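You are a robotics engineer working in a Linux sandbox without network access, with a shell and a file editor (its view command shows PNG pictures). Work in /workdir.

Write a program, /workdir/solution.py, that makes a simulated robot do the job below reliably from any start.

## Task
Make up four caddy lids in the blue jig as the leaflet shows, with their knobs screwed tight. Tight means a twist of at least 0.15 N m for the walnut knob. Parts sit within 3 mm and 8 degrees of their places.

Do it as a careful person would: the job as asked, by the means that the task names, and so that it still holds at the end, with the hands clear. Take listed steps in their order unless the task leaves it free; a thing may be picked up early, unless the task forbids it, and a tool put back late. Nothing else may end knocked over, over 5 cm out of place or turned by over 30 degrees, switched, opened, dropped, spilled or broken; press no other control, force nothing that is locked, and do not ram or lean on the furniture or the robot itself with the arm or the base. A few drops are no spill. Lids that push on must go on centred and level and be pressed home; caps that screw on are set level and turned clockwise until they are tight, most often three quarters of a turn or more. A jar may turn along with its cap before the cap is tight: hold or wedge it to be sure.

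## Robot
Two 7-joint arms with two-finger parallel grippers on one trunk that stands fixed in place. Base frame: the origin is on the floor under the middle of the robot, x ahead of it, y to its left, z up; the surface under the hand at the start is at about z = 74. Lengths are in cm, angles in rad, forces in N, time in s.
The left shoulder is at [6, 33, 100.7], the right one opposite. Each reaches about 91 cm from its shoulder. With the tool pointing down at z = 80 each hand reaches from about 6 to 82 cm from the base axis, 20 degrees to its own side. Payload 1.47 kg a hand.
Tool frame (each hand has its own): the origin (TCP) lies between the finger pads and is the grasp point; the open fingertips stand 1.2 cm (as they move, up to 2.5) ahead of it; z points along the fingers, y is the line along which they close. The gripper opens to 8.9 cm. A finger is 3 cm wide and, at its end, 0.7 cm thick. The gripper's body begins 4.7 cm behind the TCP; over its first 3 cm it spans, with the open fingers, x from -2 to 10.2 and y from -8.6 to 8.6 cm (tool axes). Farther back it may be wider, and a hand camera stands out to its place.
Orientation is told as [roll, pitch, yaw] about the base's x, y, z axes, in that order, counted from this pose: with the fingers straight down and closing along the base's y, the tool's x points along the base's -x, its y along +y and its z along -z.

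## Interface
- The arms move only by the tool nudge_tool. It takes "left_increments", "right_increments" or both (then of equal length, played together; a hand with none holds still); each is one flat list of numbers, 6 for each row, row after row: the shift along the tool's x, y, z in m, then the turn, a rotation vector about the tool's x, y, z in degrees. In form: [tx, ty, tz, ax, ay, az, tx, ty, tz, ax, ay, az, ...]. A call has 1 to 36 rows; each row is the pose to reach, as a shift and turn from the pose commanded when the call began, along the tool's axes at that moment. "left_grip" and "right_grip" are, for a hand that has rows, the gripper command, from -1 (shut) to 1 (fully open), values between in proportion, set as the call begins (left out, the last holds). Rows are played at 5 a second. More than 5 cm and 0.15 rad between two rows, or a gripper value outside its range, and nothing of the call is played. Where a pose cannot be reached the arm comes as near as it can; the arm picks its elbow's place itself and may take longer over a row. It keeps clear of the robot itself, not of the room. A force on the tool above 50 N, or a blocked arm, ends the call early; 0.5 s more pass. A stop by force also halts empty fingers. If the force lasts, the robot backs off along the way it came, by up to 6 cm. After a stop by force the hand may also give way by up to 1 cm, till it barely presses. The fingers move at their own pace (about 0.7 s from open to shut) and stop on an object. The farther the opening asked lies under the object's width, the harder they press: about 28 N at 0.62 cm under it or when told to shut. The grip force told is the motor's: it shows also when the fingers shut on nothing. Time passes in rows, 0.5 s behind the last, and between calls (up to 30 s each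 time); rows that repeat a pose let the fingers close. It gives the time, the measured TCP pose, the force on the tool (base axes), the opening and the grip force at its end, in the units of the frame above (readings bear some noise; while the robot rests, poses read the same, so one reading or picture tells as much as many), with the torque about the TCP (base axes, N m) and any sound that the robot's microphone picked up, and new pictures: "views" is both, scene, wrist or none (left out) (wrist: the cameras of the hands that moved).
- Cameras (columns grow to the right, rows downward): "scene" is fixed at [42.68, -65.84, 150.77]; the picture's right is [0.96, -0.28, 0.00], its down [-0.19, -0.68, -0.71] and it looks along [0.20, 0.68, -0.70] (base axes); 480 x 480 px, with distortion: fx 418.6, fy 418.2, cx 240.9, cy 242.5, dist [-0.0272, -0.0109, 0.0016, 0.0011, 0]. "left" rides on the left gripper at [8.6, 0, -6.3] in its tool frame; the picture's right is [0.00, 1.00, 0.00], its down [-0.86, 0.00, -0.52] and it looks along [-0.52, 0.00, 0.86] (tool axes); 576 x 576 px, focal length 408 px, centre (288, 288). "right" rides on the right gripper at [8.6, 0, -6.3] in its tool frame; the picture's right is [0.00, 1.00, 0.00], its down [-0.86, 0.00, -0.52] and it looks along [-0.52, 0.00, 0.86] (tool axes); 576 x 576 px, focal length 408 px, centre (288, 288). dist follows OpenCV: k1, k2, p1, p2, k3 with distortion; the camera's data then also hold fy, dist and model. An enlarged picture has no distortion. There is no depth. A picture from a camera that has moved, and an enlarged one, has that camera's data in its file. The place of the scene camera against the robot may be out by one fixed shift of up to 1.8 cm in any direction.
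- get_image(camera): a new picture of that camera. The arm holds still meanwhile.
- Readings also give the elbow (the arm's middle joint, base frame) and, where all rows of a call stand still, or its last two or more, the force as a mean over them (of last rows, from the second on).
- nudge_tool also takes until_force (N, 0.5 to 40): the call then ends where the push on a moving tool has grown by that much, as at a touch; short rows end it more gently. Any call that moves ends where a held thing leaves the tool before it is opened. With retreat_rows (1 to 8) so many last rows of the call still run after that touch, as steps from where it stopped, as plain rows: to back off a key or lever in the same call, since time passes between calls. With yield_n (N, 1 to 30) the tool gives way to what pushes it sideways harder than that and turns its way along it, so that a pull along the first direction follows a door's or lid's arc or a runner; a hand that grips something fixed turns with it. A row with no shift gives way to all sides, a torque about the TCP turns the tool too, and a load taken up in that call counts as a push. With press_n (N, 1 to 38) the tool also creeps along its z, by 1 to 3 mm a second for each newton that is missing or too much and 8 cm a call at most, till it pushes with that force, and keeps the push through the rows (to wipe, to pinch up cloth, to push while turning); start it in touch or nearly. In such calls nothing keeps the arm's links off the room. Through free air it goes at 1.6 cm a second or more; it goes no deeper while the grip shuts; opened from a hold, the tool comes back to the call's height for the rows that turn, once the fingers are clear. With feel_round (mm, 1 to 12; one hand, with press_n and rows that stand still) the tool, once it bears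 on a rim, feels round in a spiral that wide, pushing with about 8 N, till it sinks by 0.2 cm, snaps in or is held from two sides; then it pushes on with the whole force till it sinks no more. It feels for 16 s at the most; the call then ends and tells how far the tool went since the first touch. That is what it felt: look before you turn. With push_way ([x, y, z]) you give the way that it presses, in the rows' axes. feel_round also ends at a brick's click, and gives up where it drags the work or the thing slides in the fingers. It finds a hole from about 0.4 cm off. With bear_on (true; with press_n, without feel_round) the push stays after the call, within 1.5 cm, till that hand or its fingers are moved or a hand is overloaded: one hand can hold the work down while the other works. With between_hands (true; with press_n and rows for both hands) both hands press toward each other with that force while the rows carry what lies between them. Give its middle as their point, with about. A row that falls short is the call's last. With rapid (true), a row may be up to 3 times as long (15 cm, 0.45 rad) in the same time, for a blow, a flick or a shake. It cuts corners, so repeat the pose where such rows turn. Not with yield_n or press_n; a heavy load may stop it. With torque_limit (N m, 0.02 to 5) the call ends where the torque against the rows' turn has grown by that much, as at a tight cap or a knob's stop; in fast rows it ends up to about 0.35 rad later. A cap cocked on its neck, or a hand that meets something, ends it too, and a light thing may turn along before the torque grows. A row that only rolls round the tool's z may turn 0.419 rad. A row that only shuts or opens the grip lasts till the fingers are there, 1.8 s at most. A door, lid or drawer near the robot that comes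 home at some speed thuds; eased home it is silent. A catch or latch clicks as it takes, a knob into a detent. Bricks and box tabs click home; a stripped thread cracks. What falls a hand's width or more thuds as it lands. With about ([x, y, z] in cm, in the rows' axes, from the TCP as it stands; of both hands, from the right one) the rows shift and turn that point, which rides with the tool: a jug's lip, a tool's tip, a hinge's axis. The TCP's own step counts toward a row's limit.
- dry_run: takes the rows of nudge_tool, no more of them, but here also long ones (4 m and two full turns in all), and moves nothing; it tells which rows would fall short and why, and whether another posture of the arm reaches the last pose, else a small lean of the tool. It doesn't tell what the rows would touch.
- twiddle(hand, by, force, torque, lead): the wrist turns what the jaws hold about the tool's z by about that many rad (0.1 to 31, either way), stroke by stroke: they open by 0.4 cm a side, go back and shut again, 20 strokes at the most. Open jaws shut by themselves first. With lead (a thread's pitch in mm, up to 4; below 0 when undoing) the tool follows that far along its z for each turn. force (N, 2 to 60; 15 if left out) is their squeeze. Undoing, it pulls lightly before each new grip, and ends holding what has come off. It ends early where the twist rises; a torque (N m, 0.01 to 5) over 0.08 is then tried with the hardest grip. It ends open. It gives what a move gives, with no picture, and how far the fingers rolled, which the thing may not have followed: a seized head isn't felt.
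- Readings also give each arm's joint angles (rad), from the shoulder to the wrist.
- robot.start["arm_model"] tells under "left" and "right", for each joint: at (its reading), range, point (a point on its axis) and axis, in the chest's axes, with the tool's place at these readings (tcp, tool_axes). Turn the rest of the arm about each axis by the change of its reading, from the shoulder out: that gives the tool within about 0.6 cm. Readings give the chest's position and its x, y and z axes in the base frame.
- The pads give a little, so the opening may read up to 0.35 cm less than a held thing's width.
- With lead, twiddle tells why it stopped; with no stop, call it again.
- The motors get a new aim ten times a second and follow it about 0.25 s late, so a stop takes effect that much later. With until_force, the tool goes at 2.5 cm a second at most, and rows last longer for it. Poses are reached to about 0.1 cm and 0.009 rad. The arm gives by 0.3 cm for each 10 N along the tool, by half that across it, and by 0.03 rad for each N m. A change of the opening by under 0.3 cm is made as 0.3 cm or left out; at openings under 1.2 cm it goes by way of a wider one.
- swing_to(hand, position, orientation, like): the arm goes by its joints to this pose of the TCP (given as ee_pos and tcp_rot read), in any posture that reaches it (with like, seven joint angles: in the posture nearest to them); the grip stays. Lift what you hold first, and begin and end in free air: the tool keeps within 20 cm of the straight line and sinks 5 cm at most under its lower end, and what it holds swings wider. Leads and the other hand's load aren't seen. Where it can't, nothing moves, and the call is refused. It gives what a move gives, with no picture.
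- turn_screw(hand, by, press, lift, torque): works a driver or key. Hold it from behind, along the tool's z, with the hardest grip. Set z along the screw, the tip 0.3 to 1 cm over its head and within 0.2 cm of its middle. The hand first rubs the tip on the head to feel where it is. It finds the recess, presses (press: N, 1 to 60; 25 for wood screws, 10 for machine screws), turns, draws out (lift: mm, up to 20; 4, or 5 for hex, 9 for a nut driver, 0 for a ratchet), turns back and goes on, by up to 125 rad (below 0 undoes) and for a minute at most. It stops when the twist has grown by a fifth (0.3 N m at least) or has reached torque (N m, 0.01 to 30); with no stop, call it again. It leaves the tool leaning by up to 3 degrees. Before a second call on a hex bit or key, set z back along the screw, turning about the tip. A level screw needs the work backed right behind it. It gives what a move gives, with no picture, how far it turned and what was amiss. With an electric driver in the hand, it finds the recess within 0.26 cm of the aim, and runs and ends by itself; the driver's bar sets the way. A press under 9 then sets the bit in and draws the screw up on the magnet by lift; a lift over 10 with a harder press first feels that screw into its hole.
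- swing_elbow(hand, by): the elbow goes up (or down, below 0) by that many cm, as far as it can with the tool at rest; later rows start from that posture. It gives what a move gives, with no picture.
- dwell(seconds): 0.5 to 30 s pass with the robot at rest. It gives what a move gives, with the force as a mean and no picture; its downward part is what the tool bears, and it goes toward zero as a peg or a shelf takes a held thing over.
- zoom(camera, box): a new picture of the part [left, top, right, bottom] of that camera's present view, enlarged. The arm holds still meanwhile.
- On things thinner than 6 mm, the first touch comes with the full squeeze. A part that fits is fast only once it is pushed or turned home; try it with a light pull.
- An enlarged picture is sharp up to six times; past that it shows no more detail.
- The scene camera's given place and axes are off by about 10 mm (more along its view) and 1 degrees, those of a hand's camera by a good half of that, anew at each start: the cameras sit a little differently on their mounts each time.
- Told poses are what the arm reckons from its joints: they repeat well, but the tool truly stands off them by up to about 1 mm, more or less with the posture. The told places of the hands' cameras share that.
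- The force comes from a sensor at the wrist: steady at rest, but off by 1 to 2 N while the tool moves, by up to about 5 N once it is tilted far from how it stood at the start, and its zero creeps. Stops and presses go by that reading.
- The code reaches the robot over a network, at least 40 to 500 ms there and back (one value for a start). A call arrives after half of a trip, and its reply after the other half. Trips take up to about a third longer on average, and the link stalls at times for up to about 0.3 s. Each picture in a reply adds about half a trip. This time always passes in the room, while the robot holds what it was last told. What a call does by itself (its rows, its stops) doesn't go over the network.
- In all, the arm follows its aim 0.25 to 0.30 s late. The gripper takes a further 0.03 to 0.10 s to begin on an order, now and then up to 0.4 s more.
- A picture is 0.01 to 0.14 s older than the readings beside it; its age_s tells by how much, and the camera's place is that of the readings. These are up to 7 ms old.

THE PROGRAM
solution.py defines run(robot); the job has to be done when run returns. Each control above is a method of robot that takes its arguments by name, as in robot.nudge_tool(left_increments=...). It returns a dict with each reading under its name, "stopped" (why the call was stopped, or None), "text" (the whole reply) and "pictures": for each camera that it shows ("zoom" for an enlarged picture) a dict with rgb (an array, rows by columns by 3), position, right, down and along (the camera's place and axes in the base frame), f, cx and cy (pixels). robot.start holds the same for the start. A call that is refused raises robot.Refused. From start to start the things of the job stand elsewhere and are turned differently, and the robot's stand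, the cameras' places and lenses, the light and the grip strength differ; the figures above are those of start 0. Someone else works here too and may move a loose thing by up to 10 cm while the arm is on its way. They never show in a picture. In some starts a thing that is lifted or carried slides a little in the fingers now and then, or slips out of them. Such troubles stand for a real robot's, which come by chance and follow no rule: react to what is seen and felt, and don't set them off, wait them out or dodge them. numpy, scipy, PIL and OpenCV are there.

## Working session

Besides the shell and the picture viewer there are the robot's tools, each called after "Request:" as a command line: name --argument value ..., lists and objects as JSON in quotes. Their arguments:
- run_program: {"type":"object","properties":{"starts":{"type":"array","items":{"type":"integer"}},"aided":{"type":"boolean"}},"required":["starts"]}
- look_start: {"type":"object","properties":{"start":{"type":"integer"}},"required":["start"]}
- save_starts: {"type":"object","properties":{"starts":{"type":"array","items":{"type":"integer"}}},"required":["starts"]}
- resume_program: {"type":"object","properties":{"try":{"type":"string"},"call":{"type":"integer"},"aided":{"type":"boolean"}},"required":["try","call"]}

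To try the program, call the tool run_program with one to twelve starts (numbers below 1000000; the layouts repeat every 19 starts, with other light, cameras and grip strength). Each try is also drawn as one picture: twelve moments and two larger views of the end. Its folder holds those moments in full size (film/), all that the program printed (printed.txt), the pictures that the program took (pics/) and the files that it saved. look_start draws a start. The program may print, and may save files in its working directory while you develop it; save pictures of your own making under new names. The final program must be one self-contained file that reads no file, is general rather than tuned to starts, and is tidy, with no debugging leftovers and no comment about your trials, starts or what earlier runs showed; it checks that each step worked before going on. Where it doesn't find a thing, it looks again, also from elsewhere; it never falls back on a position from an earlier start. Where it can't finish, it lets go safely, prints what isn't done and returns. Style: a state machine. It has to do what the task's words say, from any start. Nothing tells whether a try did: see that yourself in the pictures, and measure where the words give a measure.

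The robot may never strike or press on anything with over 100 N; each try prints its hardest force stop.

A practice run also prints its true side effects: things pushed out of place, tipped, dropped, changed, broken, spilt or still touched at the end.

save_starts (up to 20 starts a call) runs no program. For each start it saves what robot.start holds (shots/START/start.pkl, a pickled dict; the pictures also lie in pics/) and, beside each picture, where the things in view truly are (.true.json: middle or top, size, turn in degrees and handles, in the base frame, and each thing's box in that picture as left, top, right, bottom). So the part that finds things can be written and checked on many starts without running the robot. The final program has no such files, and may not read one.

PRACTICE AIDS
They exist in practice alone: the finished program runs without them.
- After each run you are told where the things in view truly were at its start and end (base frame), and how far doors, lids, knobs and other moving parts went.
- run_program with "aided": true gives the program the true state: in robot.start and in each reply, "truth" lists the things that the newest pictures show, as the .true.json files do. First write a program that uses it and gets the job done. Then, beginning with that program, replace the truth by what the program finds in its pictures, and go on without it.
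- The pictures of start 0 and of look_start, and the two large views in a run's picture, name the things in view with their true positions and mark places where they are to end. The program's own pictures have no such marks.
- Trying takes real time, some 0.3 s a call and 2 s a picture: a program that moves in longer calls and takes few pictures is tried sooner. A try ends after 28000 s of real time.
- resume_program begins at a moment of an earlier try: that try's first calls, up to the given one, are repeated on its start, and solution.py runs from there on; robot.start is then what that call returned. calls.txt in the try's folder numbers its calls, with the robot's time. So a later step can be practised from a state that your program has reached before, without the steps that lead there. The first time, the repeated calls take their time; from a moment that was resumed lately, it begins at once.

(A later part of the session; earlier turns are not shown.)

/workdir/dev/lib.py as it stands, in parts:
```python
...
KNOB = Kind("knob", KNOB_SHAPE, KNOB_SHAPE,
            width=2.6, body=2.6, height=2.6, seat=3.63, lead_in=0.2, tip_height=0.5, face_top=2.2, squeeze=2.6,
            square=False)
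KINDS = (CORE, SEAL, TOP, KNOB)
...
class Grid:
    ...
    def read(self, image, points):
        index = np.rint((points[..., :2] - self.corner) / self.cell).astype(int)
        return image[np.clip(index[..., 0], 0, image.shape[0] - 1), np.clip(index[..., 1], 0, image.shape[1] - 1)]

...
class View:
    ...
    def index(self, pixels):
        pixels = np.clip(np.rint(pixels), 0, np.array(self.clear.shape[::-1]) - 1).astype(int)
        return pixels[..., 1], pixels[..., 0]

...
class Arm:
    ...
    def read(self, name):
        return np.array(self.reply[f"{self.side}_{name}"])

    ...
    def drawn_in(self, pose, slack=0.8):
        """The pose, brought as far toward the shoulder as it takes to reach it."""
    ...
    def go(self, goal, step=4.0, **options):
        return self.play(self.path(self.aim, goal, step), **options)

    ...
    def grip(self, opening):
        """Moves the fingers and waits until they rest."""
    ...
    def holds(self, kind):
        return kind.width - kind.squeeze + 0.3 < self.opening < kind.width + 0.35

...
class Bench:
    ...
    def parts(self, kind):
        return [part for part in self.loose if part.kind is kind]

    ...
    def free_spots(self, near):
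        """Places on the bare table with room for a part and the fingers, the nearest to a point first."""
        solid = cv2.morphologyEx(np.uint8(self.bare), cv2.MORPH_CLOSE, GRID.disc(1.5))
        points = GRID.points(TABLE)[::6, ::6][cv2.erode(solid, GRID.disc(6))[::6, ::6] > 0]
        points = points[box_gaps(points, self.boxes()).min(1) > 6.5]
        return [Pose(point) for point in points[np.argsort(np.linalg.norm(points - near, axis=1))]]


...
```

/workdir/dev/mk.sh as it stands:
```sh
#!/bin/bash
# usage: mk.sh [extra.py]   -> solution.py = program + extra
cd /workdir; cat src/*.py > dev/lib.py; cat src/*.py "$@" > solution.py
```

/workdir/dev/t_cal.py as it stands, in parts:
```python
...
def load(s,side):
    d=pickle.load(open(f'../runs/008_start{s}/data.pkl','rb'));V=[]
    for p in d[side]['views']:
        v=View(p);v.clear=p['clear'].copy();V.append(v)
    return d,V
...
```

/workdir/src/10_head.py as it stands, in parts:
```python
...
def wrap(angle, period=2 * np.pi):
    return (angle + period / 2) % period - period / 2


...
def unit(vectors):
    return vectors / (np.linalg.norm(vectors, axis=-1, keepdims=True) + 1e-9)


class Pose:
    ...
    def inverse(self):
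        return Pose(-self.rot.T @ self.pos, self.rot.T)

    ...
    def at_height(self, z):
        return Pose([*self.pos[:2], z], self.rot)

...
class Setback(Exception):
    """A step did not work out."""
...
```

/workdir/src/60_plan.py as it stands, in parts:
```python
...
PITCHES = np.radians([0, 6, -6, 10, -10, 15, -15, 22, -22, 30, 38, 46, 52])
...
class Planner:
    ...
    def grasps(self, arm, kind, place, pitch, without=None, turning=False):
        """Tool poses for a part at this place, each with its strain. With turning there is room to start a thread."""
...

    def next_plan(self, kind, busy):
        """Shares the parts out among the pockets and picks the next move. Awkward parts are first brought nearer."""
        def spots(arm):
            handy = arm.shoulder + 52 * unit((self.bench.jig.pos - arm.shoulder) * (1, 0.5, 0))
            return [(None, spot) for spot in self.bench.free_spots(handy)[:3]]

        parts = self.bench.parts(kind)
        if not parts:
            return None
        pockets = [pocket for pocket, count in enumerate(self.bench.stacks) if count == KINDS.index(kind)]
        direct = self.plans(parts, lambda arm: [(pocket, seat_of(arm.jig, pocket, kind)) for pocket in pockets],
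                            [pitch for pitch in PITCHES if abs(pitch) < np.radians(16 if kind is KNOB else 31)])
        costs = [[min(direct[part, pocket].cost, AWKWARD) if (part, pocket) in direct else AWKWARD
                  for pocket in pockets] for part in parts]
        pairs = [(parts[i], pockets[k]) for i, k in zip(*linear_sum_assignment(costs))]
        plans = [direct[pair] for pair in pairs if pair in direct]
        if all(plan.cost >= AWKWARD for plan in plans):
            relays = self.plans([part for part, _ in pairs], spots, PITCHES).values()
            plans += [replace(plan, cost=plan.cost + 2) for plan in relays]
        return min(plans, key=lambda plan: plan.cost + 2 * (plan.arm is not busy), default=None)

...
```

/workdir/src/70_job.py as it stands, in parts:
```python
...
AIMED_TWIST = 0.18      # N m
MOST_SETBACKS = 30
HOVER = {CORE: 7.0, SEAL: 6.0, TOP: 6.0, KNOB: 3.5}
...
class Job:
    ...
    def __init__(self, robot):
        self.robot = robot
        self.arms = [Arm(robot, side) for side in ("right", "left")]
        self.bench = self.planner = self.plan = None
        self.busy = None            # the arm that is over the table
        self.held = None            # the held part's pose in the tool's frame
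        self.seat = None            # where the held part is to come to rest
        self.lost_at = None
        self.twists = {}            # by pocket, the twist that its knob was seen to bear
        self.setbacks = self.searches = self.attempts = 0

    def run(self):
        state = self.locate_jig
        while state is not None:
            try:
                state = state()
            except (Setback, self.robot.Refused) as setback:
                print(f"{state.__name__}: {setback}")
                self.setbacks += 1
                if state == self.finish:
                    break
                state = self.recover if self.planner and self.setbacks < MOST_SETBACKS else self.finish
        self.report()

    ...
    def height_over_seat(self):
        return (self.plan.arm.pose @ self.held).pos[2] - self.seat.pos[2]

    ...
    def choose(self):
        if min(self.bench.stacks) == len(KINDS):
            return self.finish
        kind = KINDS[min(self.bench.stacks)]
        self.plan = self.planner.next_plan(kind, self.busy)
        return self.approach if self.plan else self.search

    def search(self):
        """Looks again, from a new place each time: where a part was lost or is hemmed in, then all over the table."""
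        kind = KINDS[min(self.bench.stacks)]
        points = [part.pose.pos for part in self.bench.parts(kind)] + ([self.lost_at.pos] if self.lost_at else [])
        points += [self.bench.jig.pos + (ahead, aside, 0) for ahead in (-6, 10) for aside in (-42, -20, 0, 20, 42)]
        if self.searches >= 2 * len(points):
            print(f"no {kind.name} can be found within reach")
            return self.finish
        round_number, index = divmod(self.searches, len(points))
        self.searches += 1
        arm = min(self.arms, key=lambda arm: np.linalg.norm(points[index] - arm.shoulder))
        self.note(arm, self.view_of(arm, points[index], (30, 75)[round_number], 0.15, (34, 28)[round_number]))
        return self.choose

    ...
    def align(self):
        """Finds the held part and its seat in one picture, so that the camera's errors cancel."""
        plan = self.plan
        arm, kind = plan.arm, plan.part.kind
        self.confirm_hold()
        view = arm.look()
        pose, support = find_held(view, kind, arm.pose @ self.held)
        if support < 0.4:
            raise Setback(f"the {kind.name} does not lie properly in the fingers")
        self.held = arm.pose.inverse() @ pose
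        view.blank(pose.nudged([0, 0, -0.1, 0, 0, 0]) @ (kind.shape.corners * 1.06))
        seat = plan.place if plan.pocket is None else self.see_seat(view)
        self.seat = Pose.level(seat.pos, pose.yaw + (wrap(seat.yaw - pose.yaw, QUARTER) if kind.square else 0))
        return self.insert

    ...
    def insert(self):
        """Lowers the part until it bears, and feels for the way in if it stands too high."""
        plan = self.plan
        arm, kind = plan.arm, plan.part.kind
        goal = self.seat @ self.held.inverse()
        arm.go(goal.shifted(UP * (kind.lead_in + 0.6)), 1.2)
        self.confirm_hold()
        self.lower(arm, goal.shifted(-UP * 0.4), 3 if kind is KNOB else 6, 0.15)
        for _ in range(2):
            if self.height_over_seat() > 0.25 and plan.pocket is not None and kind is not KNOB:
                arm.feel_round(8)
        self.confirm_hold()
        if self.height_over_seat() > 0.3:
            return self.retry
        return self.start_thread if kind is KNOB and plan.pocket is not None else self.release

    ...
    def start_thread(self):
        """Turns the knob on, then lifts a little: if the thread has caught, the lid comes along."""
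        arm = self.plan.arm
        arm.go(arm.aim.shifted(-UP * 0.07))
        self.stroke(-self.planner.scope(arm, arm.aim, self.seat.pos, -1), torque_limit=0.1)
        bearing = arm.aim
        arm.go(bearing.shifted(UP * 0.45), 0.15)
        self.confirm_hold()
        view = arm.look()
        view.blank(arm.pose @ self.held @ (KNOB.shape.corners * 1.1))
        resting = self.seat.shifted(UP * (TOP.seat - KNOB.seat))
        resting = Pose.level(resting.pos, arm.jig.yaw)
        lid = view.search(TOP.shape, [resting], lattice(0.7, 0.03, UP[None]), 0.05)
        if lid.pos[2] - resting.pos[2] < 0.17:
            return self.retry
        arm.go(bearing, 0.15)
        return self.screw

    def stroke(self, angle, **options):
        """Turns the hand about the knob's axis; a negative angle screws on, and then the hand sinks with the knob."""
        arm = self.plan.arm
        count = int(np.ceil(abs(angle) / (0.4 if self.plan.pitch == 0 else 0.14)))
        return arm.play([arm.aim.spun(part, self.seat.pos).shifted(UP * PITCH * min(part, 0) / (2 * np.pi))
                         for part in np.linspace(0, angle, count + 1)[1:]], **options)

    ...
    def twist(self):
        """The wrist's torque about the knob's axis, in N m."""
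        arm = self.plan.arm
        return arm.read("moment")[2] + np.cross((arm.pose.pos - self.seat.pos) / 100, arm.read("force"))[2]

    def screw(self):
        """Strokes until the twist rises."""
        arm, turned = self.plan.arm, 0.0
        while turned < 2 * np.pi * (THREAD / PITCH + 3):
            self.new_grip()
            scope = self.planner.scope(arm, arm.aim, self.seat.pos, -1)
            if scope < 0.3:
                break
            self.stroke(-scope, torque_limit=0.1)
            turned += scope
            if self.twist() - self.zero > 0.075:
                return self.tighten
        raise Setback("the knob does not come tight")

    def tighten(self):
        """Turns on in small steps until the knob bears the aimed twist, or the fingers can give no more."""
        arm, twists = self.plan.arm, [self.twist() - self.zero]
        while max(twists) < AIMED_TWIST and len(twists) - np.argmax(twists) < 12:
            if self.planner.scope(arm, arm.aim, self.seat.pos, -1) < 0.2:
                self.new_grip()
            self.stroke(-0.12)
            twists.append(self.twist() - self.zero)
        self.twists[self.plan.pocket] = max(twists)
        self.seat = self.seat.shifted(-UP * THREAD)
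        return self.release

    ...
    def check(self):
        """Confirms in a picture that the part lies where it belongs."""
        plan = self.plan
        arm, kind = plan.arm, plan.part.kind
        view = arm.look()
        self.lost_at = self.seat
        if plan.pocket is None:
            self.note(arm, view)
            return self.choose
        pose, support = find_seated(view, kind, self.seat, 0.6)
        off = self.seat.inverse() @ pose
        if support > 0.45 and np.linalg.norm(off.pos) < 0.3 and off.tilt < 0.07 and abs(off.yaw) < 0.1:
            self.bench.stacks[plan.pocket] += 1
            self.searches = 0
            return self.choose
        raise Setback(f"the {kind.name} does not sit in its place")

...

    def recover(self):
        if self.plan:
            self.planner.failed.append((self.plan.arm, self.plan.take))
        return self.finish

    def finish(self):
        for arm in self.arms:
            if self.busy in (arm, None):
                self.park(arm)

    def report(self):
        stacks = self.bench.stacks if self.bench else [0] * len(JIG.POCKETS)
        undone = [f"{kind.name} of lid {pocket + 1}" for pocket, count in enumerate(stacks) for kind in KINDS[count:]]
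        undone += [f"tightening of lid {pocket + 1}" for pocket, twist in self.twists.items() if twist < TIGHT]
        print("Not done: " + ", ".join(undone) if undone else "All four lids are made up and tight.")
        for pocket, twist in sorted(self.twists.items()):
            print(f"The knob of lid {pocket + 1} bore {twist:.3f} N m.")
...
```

View /workdir/tmp/a.png

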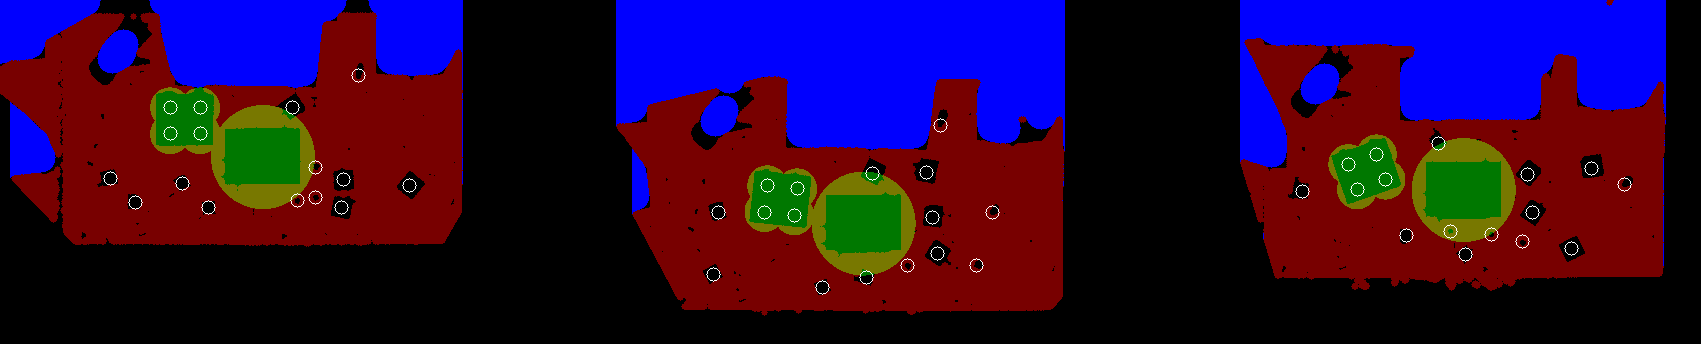

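Request:
run_program --starts '[4]'

```text
start 4: the program ran to its end; ended at 456 s after 294 calls; force stops 0; side effects: lids knob is still touched; picture: runs/009_start4/film.png
truly, at the start (base frame, cm): lid core middle [37.7, 26.1, 75.8], turned -20.0 degrees; lid seal middle [54.2, 34.9, 75.7], turned -96.0 degrees; bamboo top middle [51.6, -12.3, 74.6], turned -83.0 degrees; lid core middle [73.6, 13.6, 75.8], turned -152.0 degrees; lid seal middle [53.3, 25.9, 75.7], turned -96.0 degrees; bamboo top middle [43.2, 3.2, 74.6], turned -171.0 degrees; lid core middle [72.7, 26.8, 75.8], turned 83.0 degrees; lid seal middle [62.1, 34.1, 75.7], turned -96.0 degrees; bamboo top middle [40.3, -10.0, 74.6], turned -38.0 degrees; lid core middle [53.4, 44.4, 75.8], turned 162.0 degrees; lid seal middle [61.2, 25.1, 75.7], turned -96.0 degrees; bamboo top middle [64.1, -16.1, 74.6], turned 103.0 degrees; walnut knob middle [70.3, 2.4, 75.3], turned 59.0 degrees; walnut knob middle [74.3, -18.0, 75.3], turned -179.0 degrees; walnut knob middle [45.1, 10.3, 75.3], turned 16.0 degrees; walnut knob middle [53.3, -32.0, 75.3], turned -83.0 degrees
truly, at the end (base frame, cm): lid core middle [53.3, 10.8, 76.6], turned 0.0 degrees; bamboo top middle [36.2, -49.9, 96.4], turned -154.0 degrees; lid core middle [62.9, 10.7, 76.6], turned 180.0 degrees; lid seal middle [53.2, 10.8, 76.4], turned -90.0 degrees; bamboo top middle [62.9, 10.7, 77.3], turned 179.0 degrees; lid core middle [62.8, 1.2, 76.6], turned 90.0 degrees; lid seal middle [62.8, 1.2, 76.4], turned -90.0 degrees; lid core middle [36.2, -49.8, 95.8], turned 116.0 degrees; lid seal middle [36.2, -49.9, 95.6], turned -154.0 degrees; bamboo top middle [62.8, 1.1, 77.3], turned 90.0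 degrees; walnut knob middle [70.3, 2.4, 75.3], turned 59.0 degrees; walnut knob middle [74.3, -18.0, 75.3], turned -179.0 degrees; walnut knob middle [45.1, 10.3, 75.3], turned 16.0 degrees; walnut knob middle [36.2, -49.8, 98.3], turned 9.0 degrees; seal board middle [57.7, 30.0, 74.7], turned -96.0 degrees
screw: the knob does not come tight
Not done: knob of lid 1, knob of lid 2, knob of lid 3, knob of lid 4
sim 456 s, real 566 s, 294 calls
```

```bash
cd /workdir; cut -c1-190 runs/009_start4/trace.txt | grep -v "release\|carry\|check" | head -120
```

```text
     0 #0-0 locate_jig 
    30 #0-25 calibrate [ 0.06 -0.35  1.34] [ 0.15 -0.5  -0.44] [58.04  5.99 74.79] [1, 0, 4, 4]
    60 #25-50 calibrate [-0.13 -0.25  0.13] [0.86 0.12 0.03] [57.88  5.91 74.84] [4, 4, 4, 4]
    60 #50-50 choose core [72.77 26.74 73.98] left pitch 0 swing 89>120 pocket 1
    65 #50-53 approach [72.72 26.73 74.11] q [ 0.17  0.82 -0.12  1.18  0.1   1.15 -1.64]
    72 #53-56 take w 4.4 f 28.0 held [0.  0.  3.2]
           find_held core [-0.18  0.04  0.07] [-0.26  0.03  0.02] 0.85
    76 #59-60 align held [0.18 0.04 3.13] [-0.26  0.03  0.02] seat [0.03 0.   0.05]
    81 #60-62 insert h 0.06 off [ 0.02 -0.02] F [0.1 0.  0.2] q [ 0.57  0.84 -0.09  1.36  0.08  0.95 -1.1 ]
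           find_seated core [-0.06 -0.02  0.05] [ 0.19 -0.16  0.41] 0.81
    85 #65-65 choose core [53.28 44.37 74.01] left pitch 0 swing 239>304 pocket 3
    91 #65-68 approach [53.33 44.23 74.07] q [ 0.48  0.29 -0.75  2.12  0.27  0.82  0.82]
    96 #68-71 take w 4.4 f 28.0 held [0.  0.  3.2]
           find_held core [ 0.16 -0.09  0.14] [-0.09  0.15  0.28] 0.91
   102 #74-75 align held [-0.16 -0.09  3.06] [-0.09  0.15  0.28] seat [-0.01 -0.04  0.11]
   107 #75-77 insert h 0.03 off [ 0.05 -0.12] F [-1.  -2.3  0.3] q [ 1.04  0.64 -0.51  1.81  0.42  0.8   1.89]
           find_seated core [-0.06  0.07 -0.  ] [0.52 0.34 0.13] 0.88
   110 #80-80 choose core [37.59 25.96 73.98] left pitch 0 swing 83>116 pocket 2
   118 #80-85 approach [37.68 26.06 74.09] q [ 0.24 -0.3  -0.02  2.72 -0.01  0.73 -1.68]
   124 #85-88 take w 4.4 f 28.2 held [0.  0.  3.2]
           find_held core [0.05 0.04 0.01] [-0.14  0.05  0.23] 0.85
   128 #91-92 align held [-0.05  0.04  3.19] [-0.14  0.05  0.23] seat [ 0.08 -0.    0.08]
   133 #92-94 insert h 0.01 off [-0.02 -0.05] F [0.2 0.  0.1] q [ 0.36  0.45  0.08  2.03 -0.05  0.67 -1.09]
           find_seated core [-0.06  0.02  0.04] [0.48 0.18 0.13] 0.88
   136 #97-97 choose core [73.52 13.57 73.99] left pitch 0 swing 135>112 pocket 0
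   139 #97-100 approach [73.51 13.53 74.09] q [ 0.29  1.03 -0.01  0.81  0.01  1.32 -0.79]
   144 #100-103 take w 4.4 f 27.9 held [0.  0.  3.2]
           find_held core [-0.07  0.02  0.  ] [-0.21  0.37  0.93] 0.80
   148 #106-107 align held [0.07 0.02 3.2 ] [-0.21  0.37  0.93] seat [ 0.11 -0.02  0.08]
   153 #107-109 insert h -0.06 off [0.04 0.02] F [ 0.  -0.1 -0.2] q [ 0.31  0.7   0.07  1.61 -0.07  0.84 -1.17]
           find_seated core [-0.05 -0.04  0.05] [-0.48  0.2  -0.22] 0.88
   156 #112-112 choose seal [54.14 34.72 75.57] left pitch 0 swing 172>202 pocket 0
   160 #112-115 approach [54.15 34.81 75.6 ] q [ 0.18  0.19 -0.23  2.15  0.07  0.8  -0.18]
   166 #115-118 take w 5.08 f 17.8 held [-0.05  0.    1.89]
           find_held seal [0.1  0.04 0.05] [-0.52  0.58  0.22] 0.94
           find_seated core [ 0.05 -0.09  0.06] [-0.16 -0.08 -0.24] 0.82
   170 #121-122 align held [-0.15  0.04  1.84] [-0.52  0.58  0.22] seat [ 0.05 -0.09  0.06]
   175 #122-124 insert h 0.10 off [ 0.05 -0.  ] F [0.2 0.  0.4] q [ 0.46  0.7  -0.11  1.6   0.11  0.85  0.3 ]
           find_seated seal [-0.1  -0.01  0.14] [-0.08  0.09  0.02] 0.96
   178 #127-127 choose seal [53.28 25.84 75.59] left pitch 0 swing 183>206 pocket 2
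   181 #127-130 approach [53.24 25.85 75.6 ] q [ 0.32  0.18 -0.18  2.17  0.05  0.8   0.01]
   187 #130-133 take w 5.08 f 17.9 held [-0.05  0.    1.89]
           find_held seal [0.02 0.04 0.01] [-0.3   0.35  0.27] 0.96
           find_seated core [ 0.02 -0.03  0.05] [-0.09  0.01 -0.05] 0.78
   190 #136-137 align held [-0.07  0.04  1.89] [-0.3   0.35  0.27] seat [ 0.02 -0.03  0.05]
   195 #137-139 insert h 0.05 off [ 0.06 -0.01] F [ 0.4 -0.2 -0.1] q [ 0.5   0.45 -0.06  2.02  0.06  0.68  0.39]
           find_seated seal [-0.08 -0.04  0.1 ] [-0.62 -0.33 -0.01] 0.97
   198 #142-142 choose seal [61.14 25.03 75.56] left pitch 0 swing 183>214 pocket 3
   201 #142-145 approach [61.17 25.1  75.61] q [ 0.26  0.42 -0.13  1.82  0.07  0.91 -0.  ]
   206 #145-148 take w 5.13 f 17.5 held [0.   0.   1.89]
           find_held seal [-0.05  0.1   0.09] [-0.54  0.09  0.72] 1.00
           find_seated core [0.03 0.01 0.06] [ 0.13 -0.05  0.04] 0.76
   210 #151-152 align held [0.05 0.1  1.8 ] [-0.54  0.09  0.72] seat [0.03 0.01 0.06]
   216 #152-154 insert h 0.11 off [ 0.03 -0.01] F [ 0.2 -0.3  0.4] q [ 0.6   0.56 -0.01  1.83  0.03  0.74  0.56]
           find_seated seal [-0.11 -0.08  0.14] [-0.65  0.37 -0.59] 0.99
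   219 #157-157 choose seal [62.03 34.07 75.61] left pitch 0 swing 173>210 pocket 1
   222 #157-160 approach [62.08 34.02 75.62] q [ 0.12  0.42 -0.15  1.82  0.07  0.91 -0.15]
   228 #160-163 take w 5.13 f 17.8 held [-0.05  0.    1.89]
           find_held seal [-0.06  0.04  0.01] [0.05 0.44 0.75] 0.96
           find_seated core [-0.   -0.06  0.06] [-0.09 -0.02  0.45] 0.77
   232 #166-167 align held [0.   0.04 1.88] [0.05 0.44 0.75] seat [-0.   -0.06  0.06]
   238 #167-169 insert h 0.08 off [-0.09  0.04] F [ 0.4 -0.1  0. ] q [ 0.56  0.83 -0.07  1.36  0.06  0.96  0.47]
           find_seated seal [ 0.03 -0.04  0.11] [-0.69 -0.36 -0.56] 0.99
   241 #172-172 choose top [43.13  3.04 73.99] left pitch 0 swing 138>112 pocket 0
   245 #172-175 approach [43.16  3.16 74.04] q [ 0.47  0.2   0.21  2.18 -0.06  0.77 -0.68]
   250 #175-178 take w 5.59 f 28.4 held [0.   0.   2.47]
           find_held top [0.03 0.03 0.01] [-0.24 -0.11  0.63] 0.98
           find_seated seal [ 0.13 -0.06  0.08] [-0.04  0.03 -0.27] 1.00
   254 #181-182 align held [-0.03  0.03  2.46] [-0.24 -0.11  0.63] seat [ 0.13 -0.06  0.08]
   261 #182-184 insert h -0.01 off [0.04 0.03] F [0.2 0.1 0.2] q [ 0.28  0.68  0.12  1.6  -0.1   0.87 -1.16]
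           find_seated top [-0.03 -0.03 -0.02] [-0.5   0.24 -0.59] 0.96
   264 #187-187 choose top [ 64.02 -16.12  73.97] right pitch 0 swing 273>301 pocket 1
   277 #187-194 approach [ 64.1  -16.1   73.92] q [ 0.3   0.58 -0.03  1.6   0.02  0.97  1.62]
   283 #194-197 take w 5.59 f 27.4 held [0.   0.   2.47]
           find_held top [ 0.1  -0.02  0.02] [ 0.09 -0.29 -0.16] 0.96
           find_seated seal [-0.07  0.04  0.  ] [0.   0.2  0.03] 0.98
   286 #200-201 align held [-0.1  -0.02  2.45] [ 0.09 -0.29 -0.16] seat [-0.07  0.04  0.  ]
   293 #201-203 insert h -0.08 off [0.05 0.07] F [-0.6 -0.6  4. ] q [ 0.55  0.86 -0.01  1.28  0.01  1.    2.1 ]
           find_seated top [-0.08 -0.07 -0.06] [0.2  0.23 0.02] 0.94
   296 #206-206 choose top [ 51.57 -12.26  73.96] right pitch 0 swing 287>306 pocket 3
   299 #206-209 approach [ 51.65 -12.23  73.93] q [ 0.46  0.26 -0.03  2.09  0.01  0.79  1.87]
   304 #209-212 take w 5.59 f 28.1 held [0.   0.   2.47]
           find_held top [ 0.14 -0.05  0.06] [ 0.14 -0.11 -0.14] 1.00
           find_seated seal [0.07 0.09 0.03] [ 0.   -0.13 -0.41] 0.94
   308 #215-216 align held [-0.14 -0.05  2.41] [ 0.14 -0.11 -0.14] seat [0.07 0.09 0.03]
   314 #216-218 insert h -0.09 off [-0.    0.02] F [-0.1  0.1  0.8] q [ 0.63  0.59 -0.01  1.75  0.01  0.8   2.19]
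           find_seated top [-0.09  0.   -0.08] [-0.27  0.16  0.33] 0.94
   317 #221-221 choose top [ 40.19 -10.23  74.  ] right pitch 0 swing 251>223 pocket 2
   320 #221-224 approach [ 40.28 -10.    73.91] q [ 0.52 -0.01  0.07  2.44 -0.01  0.71  1.26]
   325 #224-227 take w 5.59 f 27.6 held [0.   0.   2.47]
           find_held top [-0.06 -0.03  0.01] [-0.12 -0.1  -0.32] 1.00
           find_seated seal [ 0.02 -0.03  0.03] [ 0.17 -0.01  0.02] 1.00
   330 #230-231 align held [ 0.06 -0.03  2.46] [-0.12 -0.1  -0.32] seat [ 0.02 -0.03  0.03]
   336 #231-233 insert h -0.05 off [0.01 0.05] F [-1.5 -1.7  4.7] q [ 0.62  0.8   0.18  1.41 -0.16  0.95  0.83]
           find_seated top [-0.08 -0.06 -0.05] [-0.09  0.19 -0.01] 0.88
   339 #236-236 choose knob [ 53.39 -32.13  73.99] right pitch 0 swing 61>96 pocket 3
   349 #236-239 approach [ 53.36 -32.09  74.02] q [-0.29  0.18  0.31  2.19 -0.07  0.78 -2.02]
   354 #239-242 take w 2.59 f 27.8 held [0.   0.   3.02]
           find_held knob [-0.23  0.05  0.08] [ 0.13 -0.72  0.  ] 0.80
           find_seated top [ 0.09 -0.05 -0.08] [ 0.13  0.1  -0.04] 0.94
   359 #245-246 align held [0.23 0.05 2.94] [ 0.13 -0.72  0.  ] seat [ 0.09 -0.05 -0.08]
   363 #246-248 insert h 0.18 off [0.1  0.04] F [ 0.3 -0.2  0.2] q [ 0.27  0.6   0.41  1.72 -0.29  0.89 -1.3 ]
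   370 #248-253 start_thread 
   !! screw the knob does not come tight
   452 #253-292 screw 
   452 #292-292 recover 
   456 #292-294 finish 
```

```bash
cd /workdir; cat > dev/calls.py <<'EOF'
import pickle,sys,numpy as np
st,log=pickle.load(open(f'/workdir/runs/{sys.argv[1]}/log.pkl','rb'))
for i in range(int(sys.argv[2]),min(len(log),int(sys.argv[3]))):
    n,k,r=log[i]
    if isinstance(r,str): print(i,n,'REFUSED',r[:200]);continue
    s='left' if any('left' in str(a) for a in (*k,k.get('hand'),k.get('camera'))) else 'right'
    if n=='dry_run': print(i,n,r['text'][:int(sys.argv[4]) if len(sys.argv)>4 else 60].replace('\n',' '));continue
    if n=='get_image': print(i,n);continue
    rows=np.reshape(k.get(s+'_increments',[0]*6),(-1,6));l=rows[-1]*[100,100,100,1,1,1]
    print(i,round(r['time_s']),s[0],n[:5],len(rows),l.round(1).tolist(),{a[:9]:np.round(b,2).tolist() for a,b in k.items() if 'incr' not in a and a not in('hand','like','push_way','position','orientation')},r[s+'_ee_pos'],round(np.degrees(r[s+'_tcp_rot'][2])),'F',r[s+'_force'],'M',r[s+'_moment'][2],'w',r[s+'_width'],r[s+'_grip_force'],(r['stopped'] or '')[:int(sys.argv[4]) if len(sys.argv)>4 else 70])
EOF
python dev/calls.py 009_start4 246 292
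```

```text
246 361 r nudge 3 [-0.4, -0.0, 2.9, 0.1, 0.7, -0.0] {} [53.51, 0.91, 81.95] -60 F [0.4, 0.0, -0.2] M -0.01 w 2.59 27.5 
247 363 r nudge 8 [-0.0, -0.0, 1.2, -0.1, 0.0, -0.0] {'until_for': 3} [53.54, 0.94, 81.46] -60 F [0.3, -0.2, 0.2] M 0.0 w 2.59 27.8 stopped in row 7 (right hand): the force on the tool changed by as muc
248 364 r nudge 1 [-0.0, 0.0, 0.1, 0.0, 0.0, 0.0] {} [53.53, 0.91, 81.46] -60 F [0.7, 0.5, 1.5] M 0.0 w 2.59 28.0 
249 367 r nudge 11 [0.5, 0.1, 0.1, 1.1, -0.8, -125.1] {'torque_li': 0.1} [53.29, 1.38, 81.36] 65 F [-1.3, -2.2, 1.5] M 0.02 w 2.59 27.8 
250 368 r nudge 4 [0.0, -0.0, -0.4, 0.0, 0.0, 0.0] {} [53.27, 1.4, 81.8] 65 F [0.2, 0.0, -0.8] M -0.01 w 2.59 27.6 
251 get_image
252 370 r nudge 4 [-0.0, -0.0, 0.5, 0.0, 0.0, -0.0] {} [53.32, 1.38, 81.37] 65 F [-0.5, -0.9, 0.6] M 0.0 w 2.59 28.1 
253 371 r nudge 2 [0.0, 0.0, 0.0, 0.0, 0.0, 0.0] {'right_gri': -0.15} [53.35, 1.45, 81.38] 65 F [0.4, 0.0, -0.1] M -0.01 w 3.83 0.1 
254 375 r nudge 14 [0.0, -0.3, 0.0, -0.4, 0.3, 56.3] {} [53.59, 1.26, 81.27] 9 F [0.6, 0.0, -0.3] M 0.0 w 3.83 0.0 
255 376 r nudge 2 [0.0, 0.0, 0.0, 0.0, 0.0, 0.0] {'right_gri': -1.0} [53.5, 1.25, 81.33] 9 F [0.3, 0.0, -0.1] M 0.0 w 2.51 28.0 
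256 380 r nudge 14 [0.2, 0.2, 0.1, 0.3, -0.2, -56.3] {'torque_li': 0.1} [53.34, 1.37, 81.29] 65 F [-0.1, 0.4, 0.1] M 0.02 w 2.51 28.1 
257 382 r nudge 2 [0.0, 0.0, 0.0, 0.0, 0.0, 0.0] {'right_gri': -0.15} [53.34, 1.37, 81.28] 65 F [0.4, 0.0, -0.2] M 0.0 w 3.81 0.1 
258 385 r nudge 14 [0.0, -0.2, 0.0, -0.3, 0.2, 56.3] {} [53.5, 1.23, 81.29] 9 F [0.2, 0.2, -0.1] M 0.0 w 3.81 0.1 
259 387 r nudge 2 [0.0, 0.0, 0.0, 0.0, 0.0, 0.0] {'right_gri': -1.0} [53.58, 1.25, 81.27] 9 F [0.3, 0.4, 0.1] M 0.0 w 2.59 28.4 
260 391 r nudge 14 [0.2, 0.2, 0.1, 0.3, -0.1, -56.3] {'torque_li': 0.1} [53.36, 1.4, 81.21] 65 F [0.1, 0.6, 0.1] M 0.01 w 2.59 27.6 
261 392 r nudge 2 [0.0, 0.0, 0.0, 0.0, 0.0, 0.0] {'right_gri': -0.15} [53.36, 1.4, 81.2] 65 F [0.2, 0.1, 0.0] M -0.01 w 3.83 0.1 
262 396 r nudge 14 [0.0, -0.2, 0.0, -0.2, 0.1, 56.3] {} [53.6, 1.22, 81.18] 9 F [0.3, -0.1, -0.1] M -0.01 w 3.83 0.0 
263 397 r nudge 2 [0.0, 0.0, 0.0, 0.0, 0.0, 0.0] {'right_gri': -1.0} [53.51, 1.27, 81.17] 9 F [0.2, 0.3, 0.0] M 0.0 w 2.51 27.8 
264 402 r nudge 14 [0.2, 0.2, 0.1, 0.2, -0.2, -56.3] {'torque_li': 0.1} [53.32, 1.43, 81.1] 65 F [-1.3, -0.2, 0.2] M 0.01 w 2.51 27.9 
265 403 r nudge 2 [0.0, 0.0, 0.0, 0.0, 0.0, 0.0] {'right_gri': -0.15} [53.33, 1.43, 81.11] 65 F [0.2, -0.1, -0.2] M 0.0 w 3.81 0.0 
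266 406 r nudge 14 [0.0, -0.2, 0.0, -0.3, 0.2, 56.3] {} [53.59, 1.29, 81.09] 9 F [0.3, 0.0, -0.1] M -0.01 w 3.81 0.1 
267 408 r nudge 2 [0.0, 0.0, 0.0, 0.0, 0.0, 0.0] {'right_gri': -1.0} [53.59, 1.28, 81.08] 9 F [0.4, -0.2, -0.1] M -0.02 w 2.59 28.0 
268 412 r nudge 14 [0.2, 0.2, 0.1, 0.3, -0.2, -56.3] {'torque_li': 0.1} [53.37, 1.41, 81.06] 65 F [-0.7, 1.1, -0.2] M 0.02 w 2.59 28.1 
269 414 r nudge 2 [0.0, 0.0, 0.0, 0.0, 0.0, 0.0] {'right_gri': -0.15} [53.37, 1.4, 81.05] 65 F [0.4, 0.0, -0.1] M 0.0 w 3.83 0.1 
270 417 r nudge 14 [0.0, -0.3, 0.0, -0.3, 0.2, 56.3] {} [53.55, 1.26, 80.96] 9 F [0.4, -0.3, -0.2] M 0.0 w 3.83 0.1 
271 419 r nudge 2 [0.0, 0.0, 0.0, 0.0, 0.0, 0.0] {'right_gri': -1.0} [53.57, 1.28, 80.99] 9 F [0.2, 0.1, 0.0] M -0.01 w 2.51 28.2 
272 423 r nudge 14 [0.2, 0.2, 0.1, 0.2, -0.3, -56.3] {'torque_li': 0.1} [53.36, 1.37, 80.95] 65 F [-0.4, 0.3, 0.2] M 0.03 w 2.51 27.5 
273 424 r nudge 2 [0.0, 0.0, 0.0, 0.0, 0.0, 0.0] {'right_gri': -0.15} [53.36, 1.37, 80.95] 65 F [0.2, 0.2, 0.1] M -0.01 w 3.81 0.1 
274 428 r nudge 14 [0.0, -0.2, 0.0, -0.2, 0.2, 56.3] {} [53.54, 1.3, 80.97] 9 F [0.3, 0.3, 0.0] M 0.01 w 3.81 0.0 
275 429 r nudge 2 [0.0, 0.0, 0.0, 0.0, 0.0, 0.0] {'right_gri': -1.0} [53.58, 1.25, 80.96] 9 F [0.5, 0.2, 0.2] M 0.0 w 2.59 28.0 
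276 433 r nudge 14 [0.2, 0.2, 0.1, 0.2, -0.2, -56.3] {'torque_li': 0.1} [53.04, 1.28, 80.99] 142 F [-0.5, 1.4, 0.2] M -0.08 w 2.59 28.2 stopped in row 11 (right hand): the torque grew by the amount asked; t
277 435 r nudge 2 [0.0, 0.0, 0.0, 0.0, 0.0, 0.0] {'right_gri': -0.15} [53.03, 1.28, 80.99] 142 F [0.3, 0.0, -0.1] M 0.0 w 3.83 0.1 
278 437 r nudge 10 [0.5, -0.3, 0.0, 0.0, 0.7, 136.5] {} [53.75, 1.23, 80.97] 6 F [0.6, -0.6, -0.1] M 0.0 w 3.83 0.0 
279 439 r nudge 2 [0.0, 0.0, 0.0, 0.0, 0.0, 0.0] {'right_gri': -1.0} [53.67, 1.2, 80.92] 6 F [0.4, 0.2, 0.4] M 0.0 w 2.59 27.9 
280 440 r nudge 13 [0.2, 0.3, 0.1, -0.1, -0.3, -62.1] {'torque_li': 0.1} [53.64, 1.16, 80.94] -4 F [0.4, 0.3, 0.1] M -0.07 w 2.59 27.9 stopped in row 2 (right hand): the torque grew by the amount asked; th
281 441 r nudge 2 [0.0, 0.0, 0.0, 0.0, 0.0, 0.0] {'right_gri': -0.15} [53.64, 1.16, 80.94] -4 F [0.4, 0.0, 0.1] M 0.0 w 3.83 0.1 
282 442 r nudge 1 [0.0, 0.1, -0.0, -0.0, -0.0, -11.5] {} [53.61, 1.2, 80.96] 8 F [0.3, 0.0, -0.1] M 0.0 w 3.83 0.1 
283 443 r nudge 2 [0.0, 0.0, 0.0, 0.0, 0.0, 0.0] {'right_gri': -1.0} [53.63, 1.17, 80.95] 7 F [0.6, 0.0, 0.0] M 0.01 w 2.57 27.6 
284 444 r nudge 14 [0.2, 0.2, 0.1, -0.2, -0.2, -56.3] {'torque_li': 0.1} [53.59, 1.15, 80.94] -3 F [0.1, 0.9, 0.0] M -0.14 w 2.51 27.8 stopped in row 2 (right hand): the torque grew by the amount asked; th
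285 445 r nudge 2 [0.0, 0.0, 0.0, 0.0, 0.0, 0.0] {'right_gri': -0.15} [53.62, 1.13, 80.93] -3 F [0.4, 0.1, 0.0] M 0.01 w 3.81 0.0 
286 446 r nudge 1 [0.0, 0.1, -0.0, -0.0, -0.0, -11.5] {} [53.67, 1.2, 80.93] 9 F [0.2, 0.0, -0.2] M 0.0 w 3.81 0.1 
287 447 r nudge 2 [0.0, 0.0, 0.0, 0.0, 0.0, 0.0] {'right_gri': -1.0} [53.63, 1.17, 80.92] 9 F [-0.2, -0.3, -0.1] M 0.02 w 2.59 28.3 
288 448 r nudge 14 [0.1, 0.2, 0.1, -0.1, -0.2, -56.3] {'torque_li': 0.1} [53.62, 1.16, 80.92] 5 F [0.3, 1.2, 0.3] M -0.11 w 2.57 28.2 stopped in row 2 (right hand): the torque grew by the amount asked; th
289 450 r nudge 2 [0.0, 0.0, 0.0, 0.0, 0.0, 0.0] {'right_gri': -0.15} [53.62, 1.16, 80.92] 5 F [0.4, 0.0, 0.1] M 0.0 w 3.83 0.1 
290 451 r nudge 2 [0.0, 0.0, 0.0, 0.0, 0.0, 0.0] {'right_gri': -1.0} [53.62, 1.17, 80.92] 5 F [0.3, 0.2, 0.4] M -0.01 w 2.59 28.0 
291 452 r nudge 13 [0.2, 0.3, 0.1, -0.0, -0.2, -62.1] {'torque_li': 0.1} [53.55, 1.14, 80.94] -4 F [0.7, 0.8, 0.0] M -0.13 w 2.51 28.1 stopped in row 2 (right hand): the torque grew by the amount asked; th
```

```bash
cd /workdir; python - <<'EOF'
p='/workdir/src/70_job.py';s=open(p).read()
def rep(a,b):
    global s
    assert a in s,a
    s=s.replace(a,b)
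rep('''            self.stroke(-scope, torque_limit=0.1)
            turned += scope
            if self.twist() - self.zero > 0.075:
                return self.tighten
''','''            if self.stroke(-scope, torque_limit=0.1):
                return self.tighten
            turned += scope
''')
rep('''        arm, twists = self.plan.arm, [self.twist() - self.zero]
''','''        arm, twists = self.plan.arm, [0.0]
''')
rep('''        self.twists[self.plan.pocket] = max(twists)
''','''        if max(twists) < 0.1:
            return self.screw
        self.twists[self.plan.pocket] = max(twists)
''')
rep('''        arm.go(bearing, 0.15)
        return self.screw''','''        self.held = None
        arm.go(bearing, 0.15)
        return self.screw''')
a=s.index("    def recover(self):");b=s.index("    def finish(self):")
s=s[:a]+'''    def recover(self):
        """Frees the hand after a setback, and has the place of the mishap looked at."""
        plan, arm = self.plan, self.busy
        if plan:
            self.planner.failed += [(arm, plan.take), (arm, plan.put)]
            if self.held and arm.holds(plan.part.kind):
                self.plan = self.planner.aside(plan)
                if self.plan:
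                    return self.carry
            arm.grip(max(arm.opening, plan.part.kind.width + 1.2))
        self.plan = self.held = None
        arm.go(arm.drawn_in(arm.aim.at_height(max(arm.aim.pos[2], 86))), 1.5)
        self.searches = 0
        return self.search

'''+s[b:]
rep('''        points = [part.pose.pos for part in self.bench.parts(kind)] + ([self.lost_at.pos] if self.lost_at else [])
''','''        points = ([self.lost_at.pos] if self.lost_at else []) + [part.pose.pos for part in self.bench.parts(kind)]
''')
rep('''        if support < 0.4:
            raise Setback(f"the {kind.name} does not lie properly in the fingers")
        self.held = arm.pose.inverse() @ pose
''','''        if support > 0.4:
            self.held = arm.pose.inverse() @ pose
        elif plan.pocket is not None:
            raise Setback(f"the {kind.name} does not lie properly in the fingers")
        pose = arm.pose @ self.held
''')
rep('''        if self.height_over_seat() > 0.3:
            return self.retry
        return self.start_thread if kind is KNOB and plan.pocket is not None else self.release''','''        if plan.pocket is None:
            return self.release
        if self.height_over_seat() > (0.4 if kind is KNOB else 0.3):
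            return self.retry
        return self.start_thread if kind is KNOB else self.release''')
rep('''        if min(self.bench.stacks) == len(KINDS):''','''        if min(self.bench.stacks) == len(KINDS) or self.setbacks >= MOST_SETBACKS:''')
rep('''self.setbacks < MOST_SETBACKS else self.finish''','''self.setbacks < MOST_SETBACKS + 3 else self.finish''')
rep("MOST_SETBACKS = 30","MOST_SETBACKS = 4")
open(p,'w').write(s)
p='/workdir/src/60_plan.py';s=open(p).read()
rep('''        def spots(arm):
            handy = arm.shoulder + 52 * unit((self.bench.jig.pos - arm.shoulder) * (1, 0.5, 0))
            return [(None, spot) for spot in self.bench.free_spots(handy)[:3]]

''','')
rep("pairs], spots, PITCHES)","pairs], self.spots, PITCHES)")
rep('''    def next_plan(self''','''    def spots(self, arm):
        """Free places on the table that are handy for this arm, as (pocket, place) pairs."""
        handy = arm.shoulder + 52 * unit((self.bench.jig.pos - arm.shoulder) * (1, 0.5, 0))
        return [(None, spot) for spot in self.bench.free_spots(handy)[:3]]

    def aside(self, plan):
        """The plan, changed so as to set the held part down on the table; None if there is no room."""
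        options = [(*option, spot) for _, spot in self.spots(plan.arm)
                   for option in self.grasps(plan.arm, plan.part.kind, spot, plan.pitch)]
        if not options:
            return None
        _, put, spot = min(options, key=lambda option: option[0] + abs(wrap(option[1].yaw - plan.put.yaw)))
        return replace(plan, put=put, place=spot, pocket=None)

    def next_plan(self''')
open(p,'w').write(s)
EOF
dev/mk.sh dev/wrap.py; python -c "import solution"
```

```text
(no output)
```

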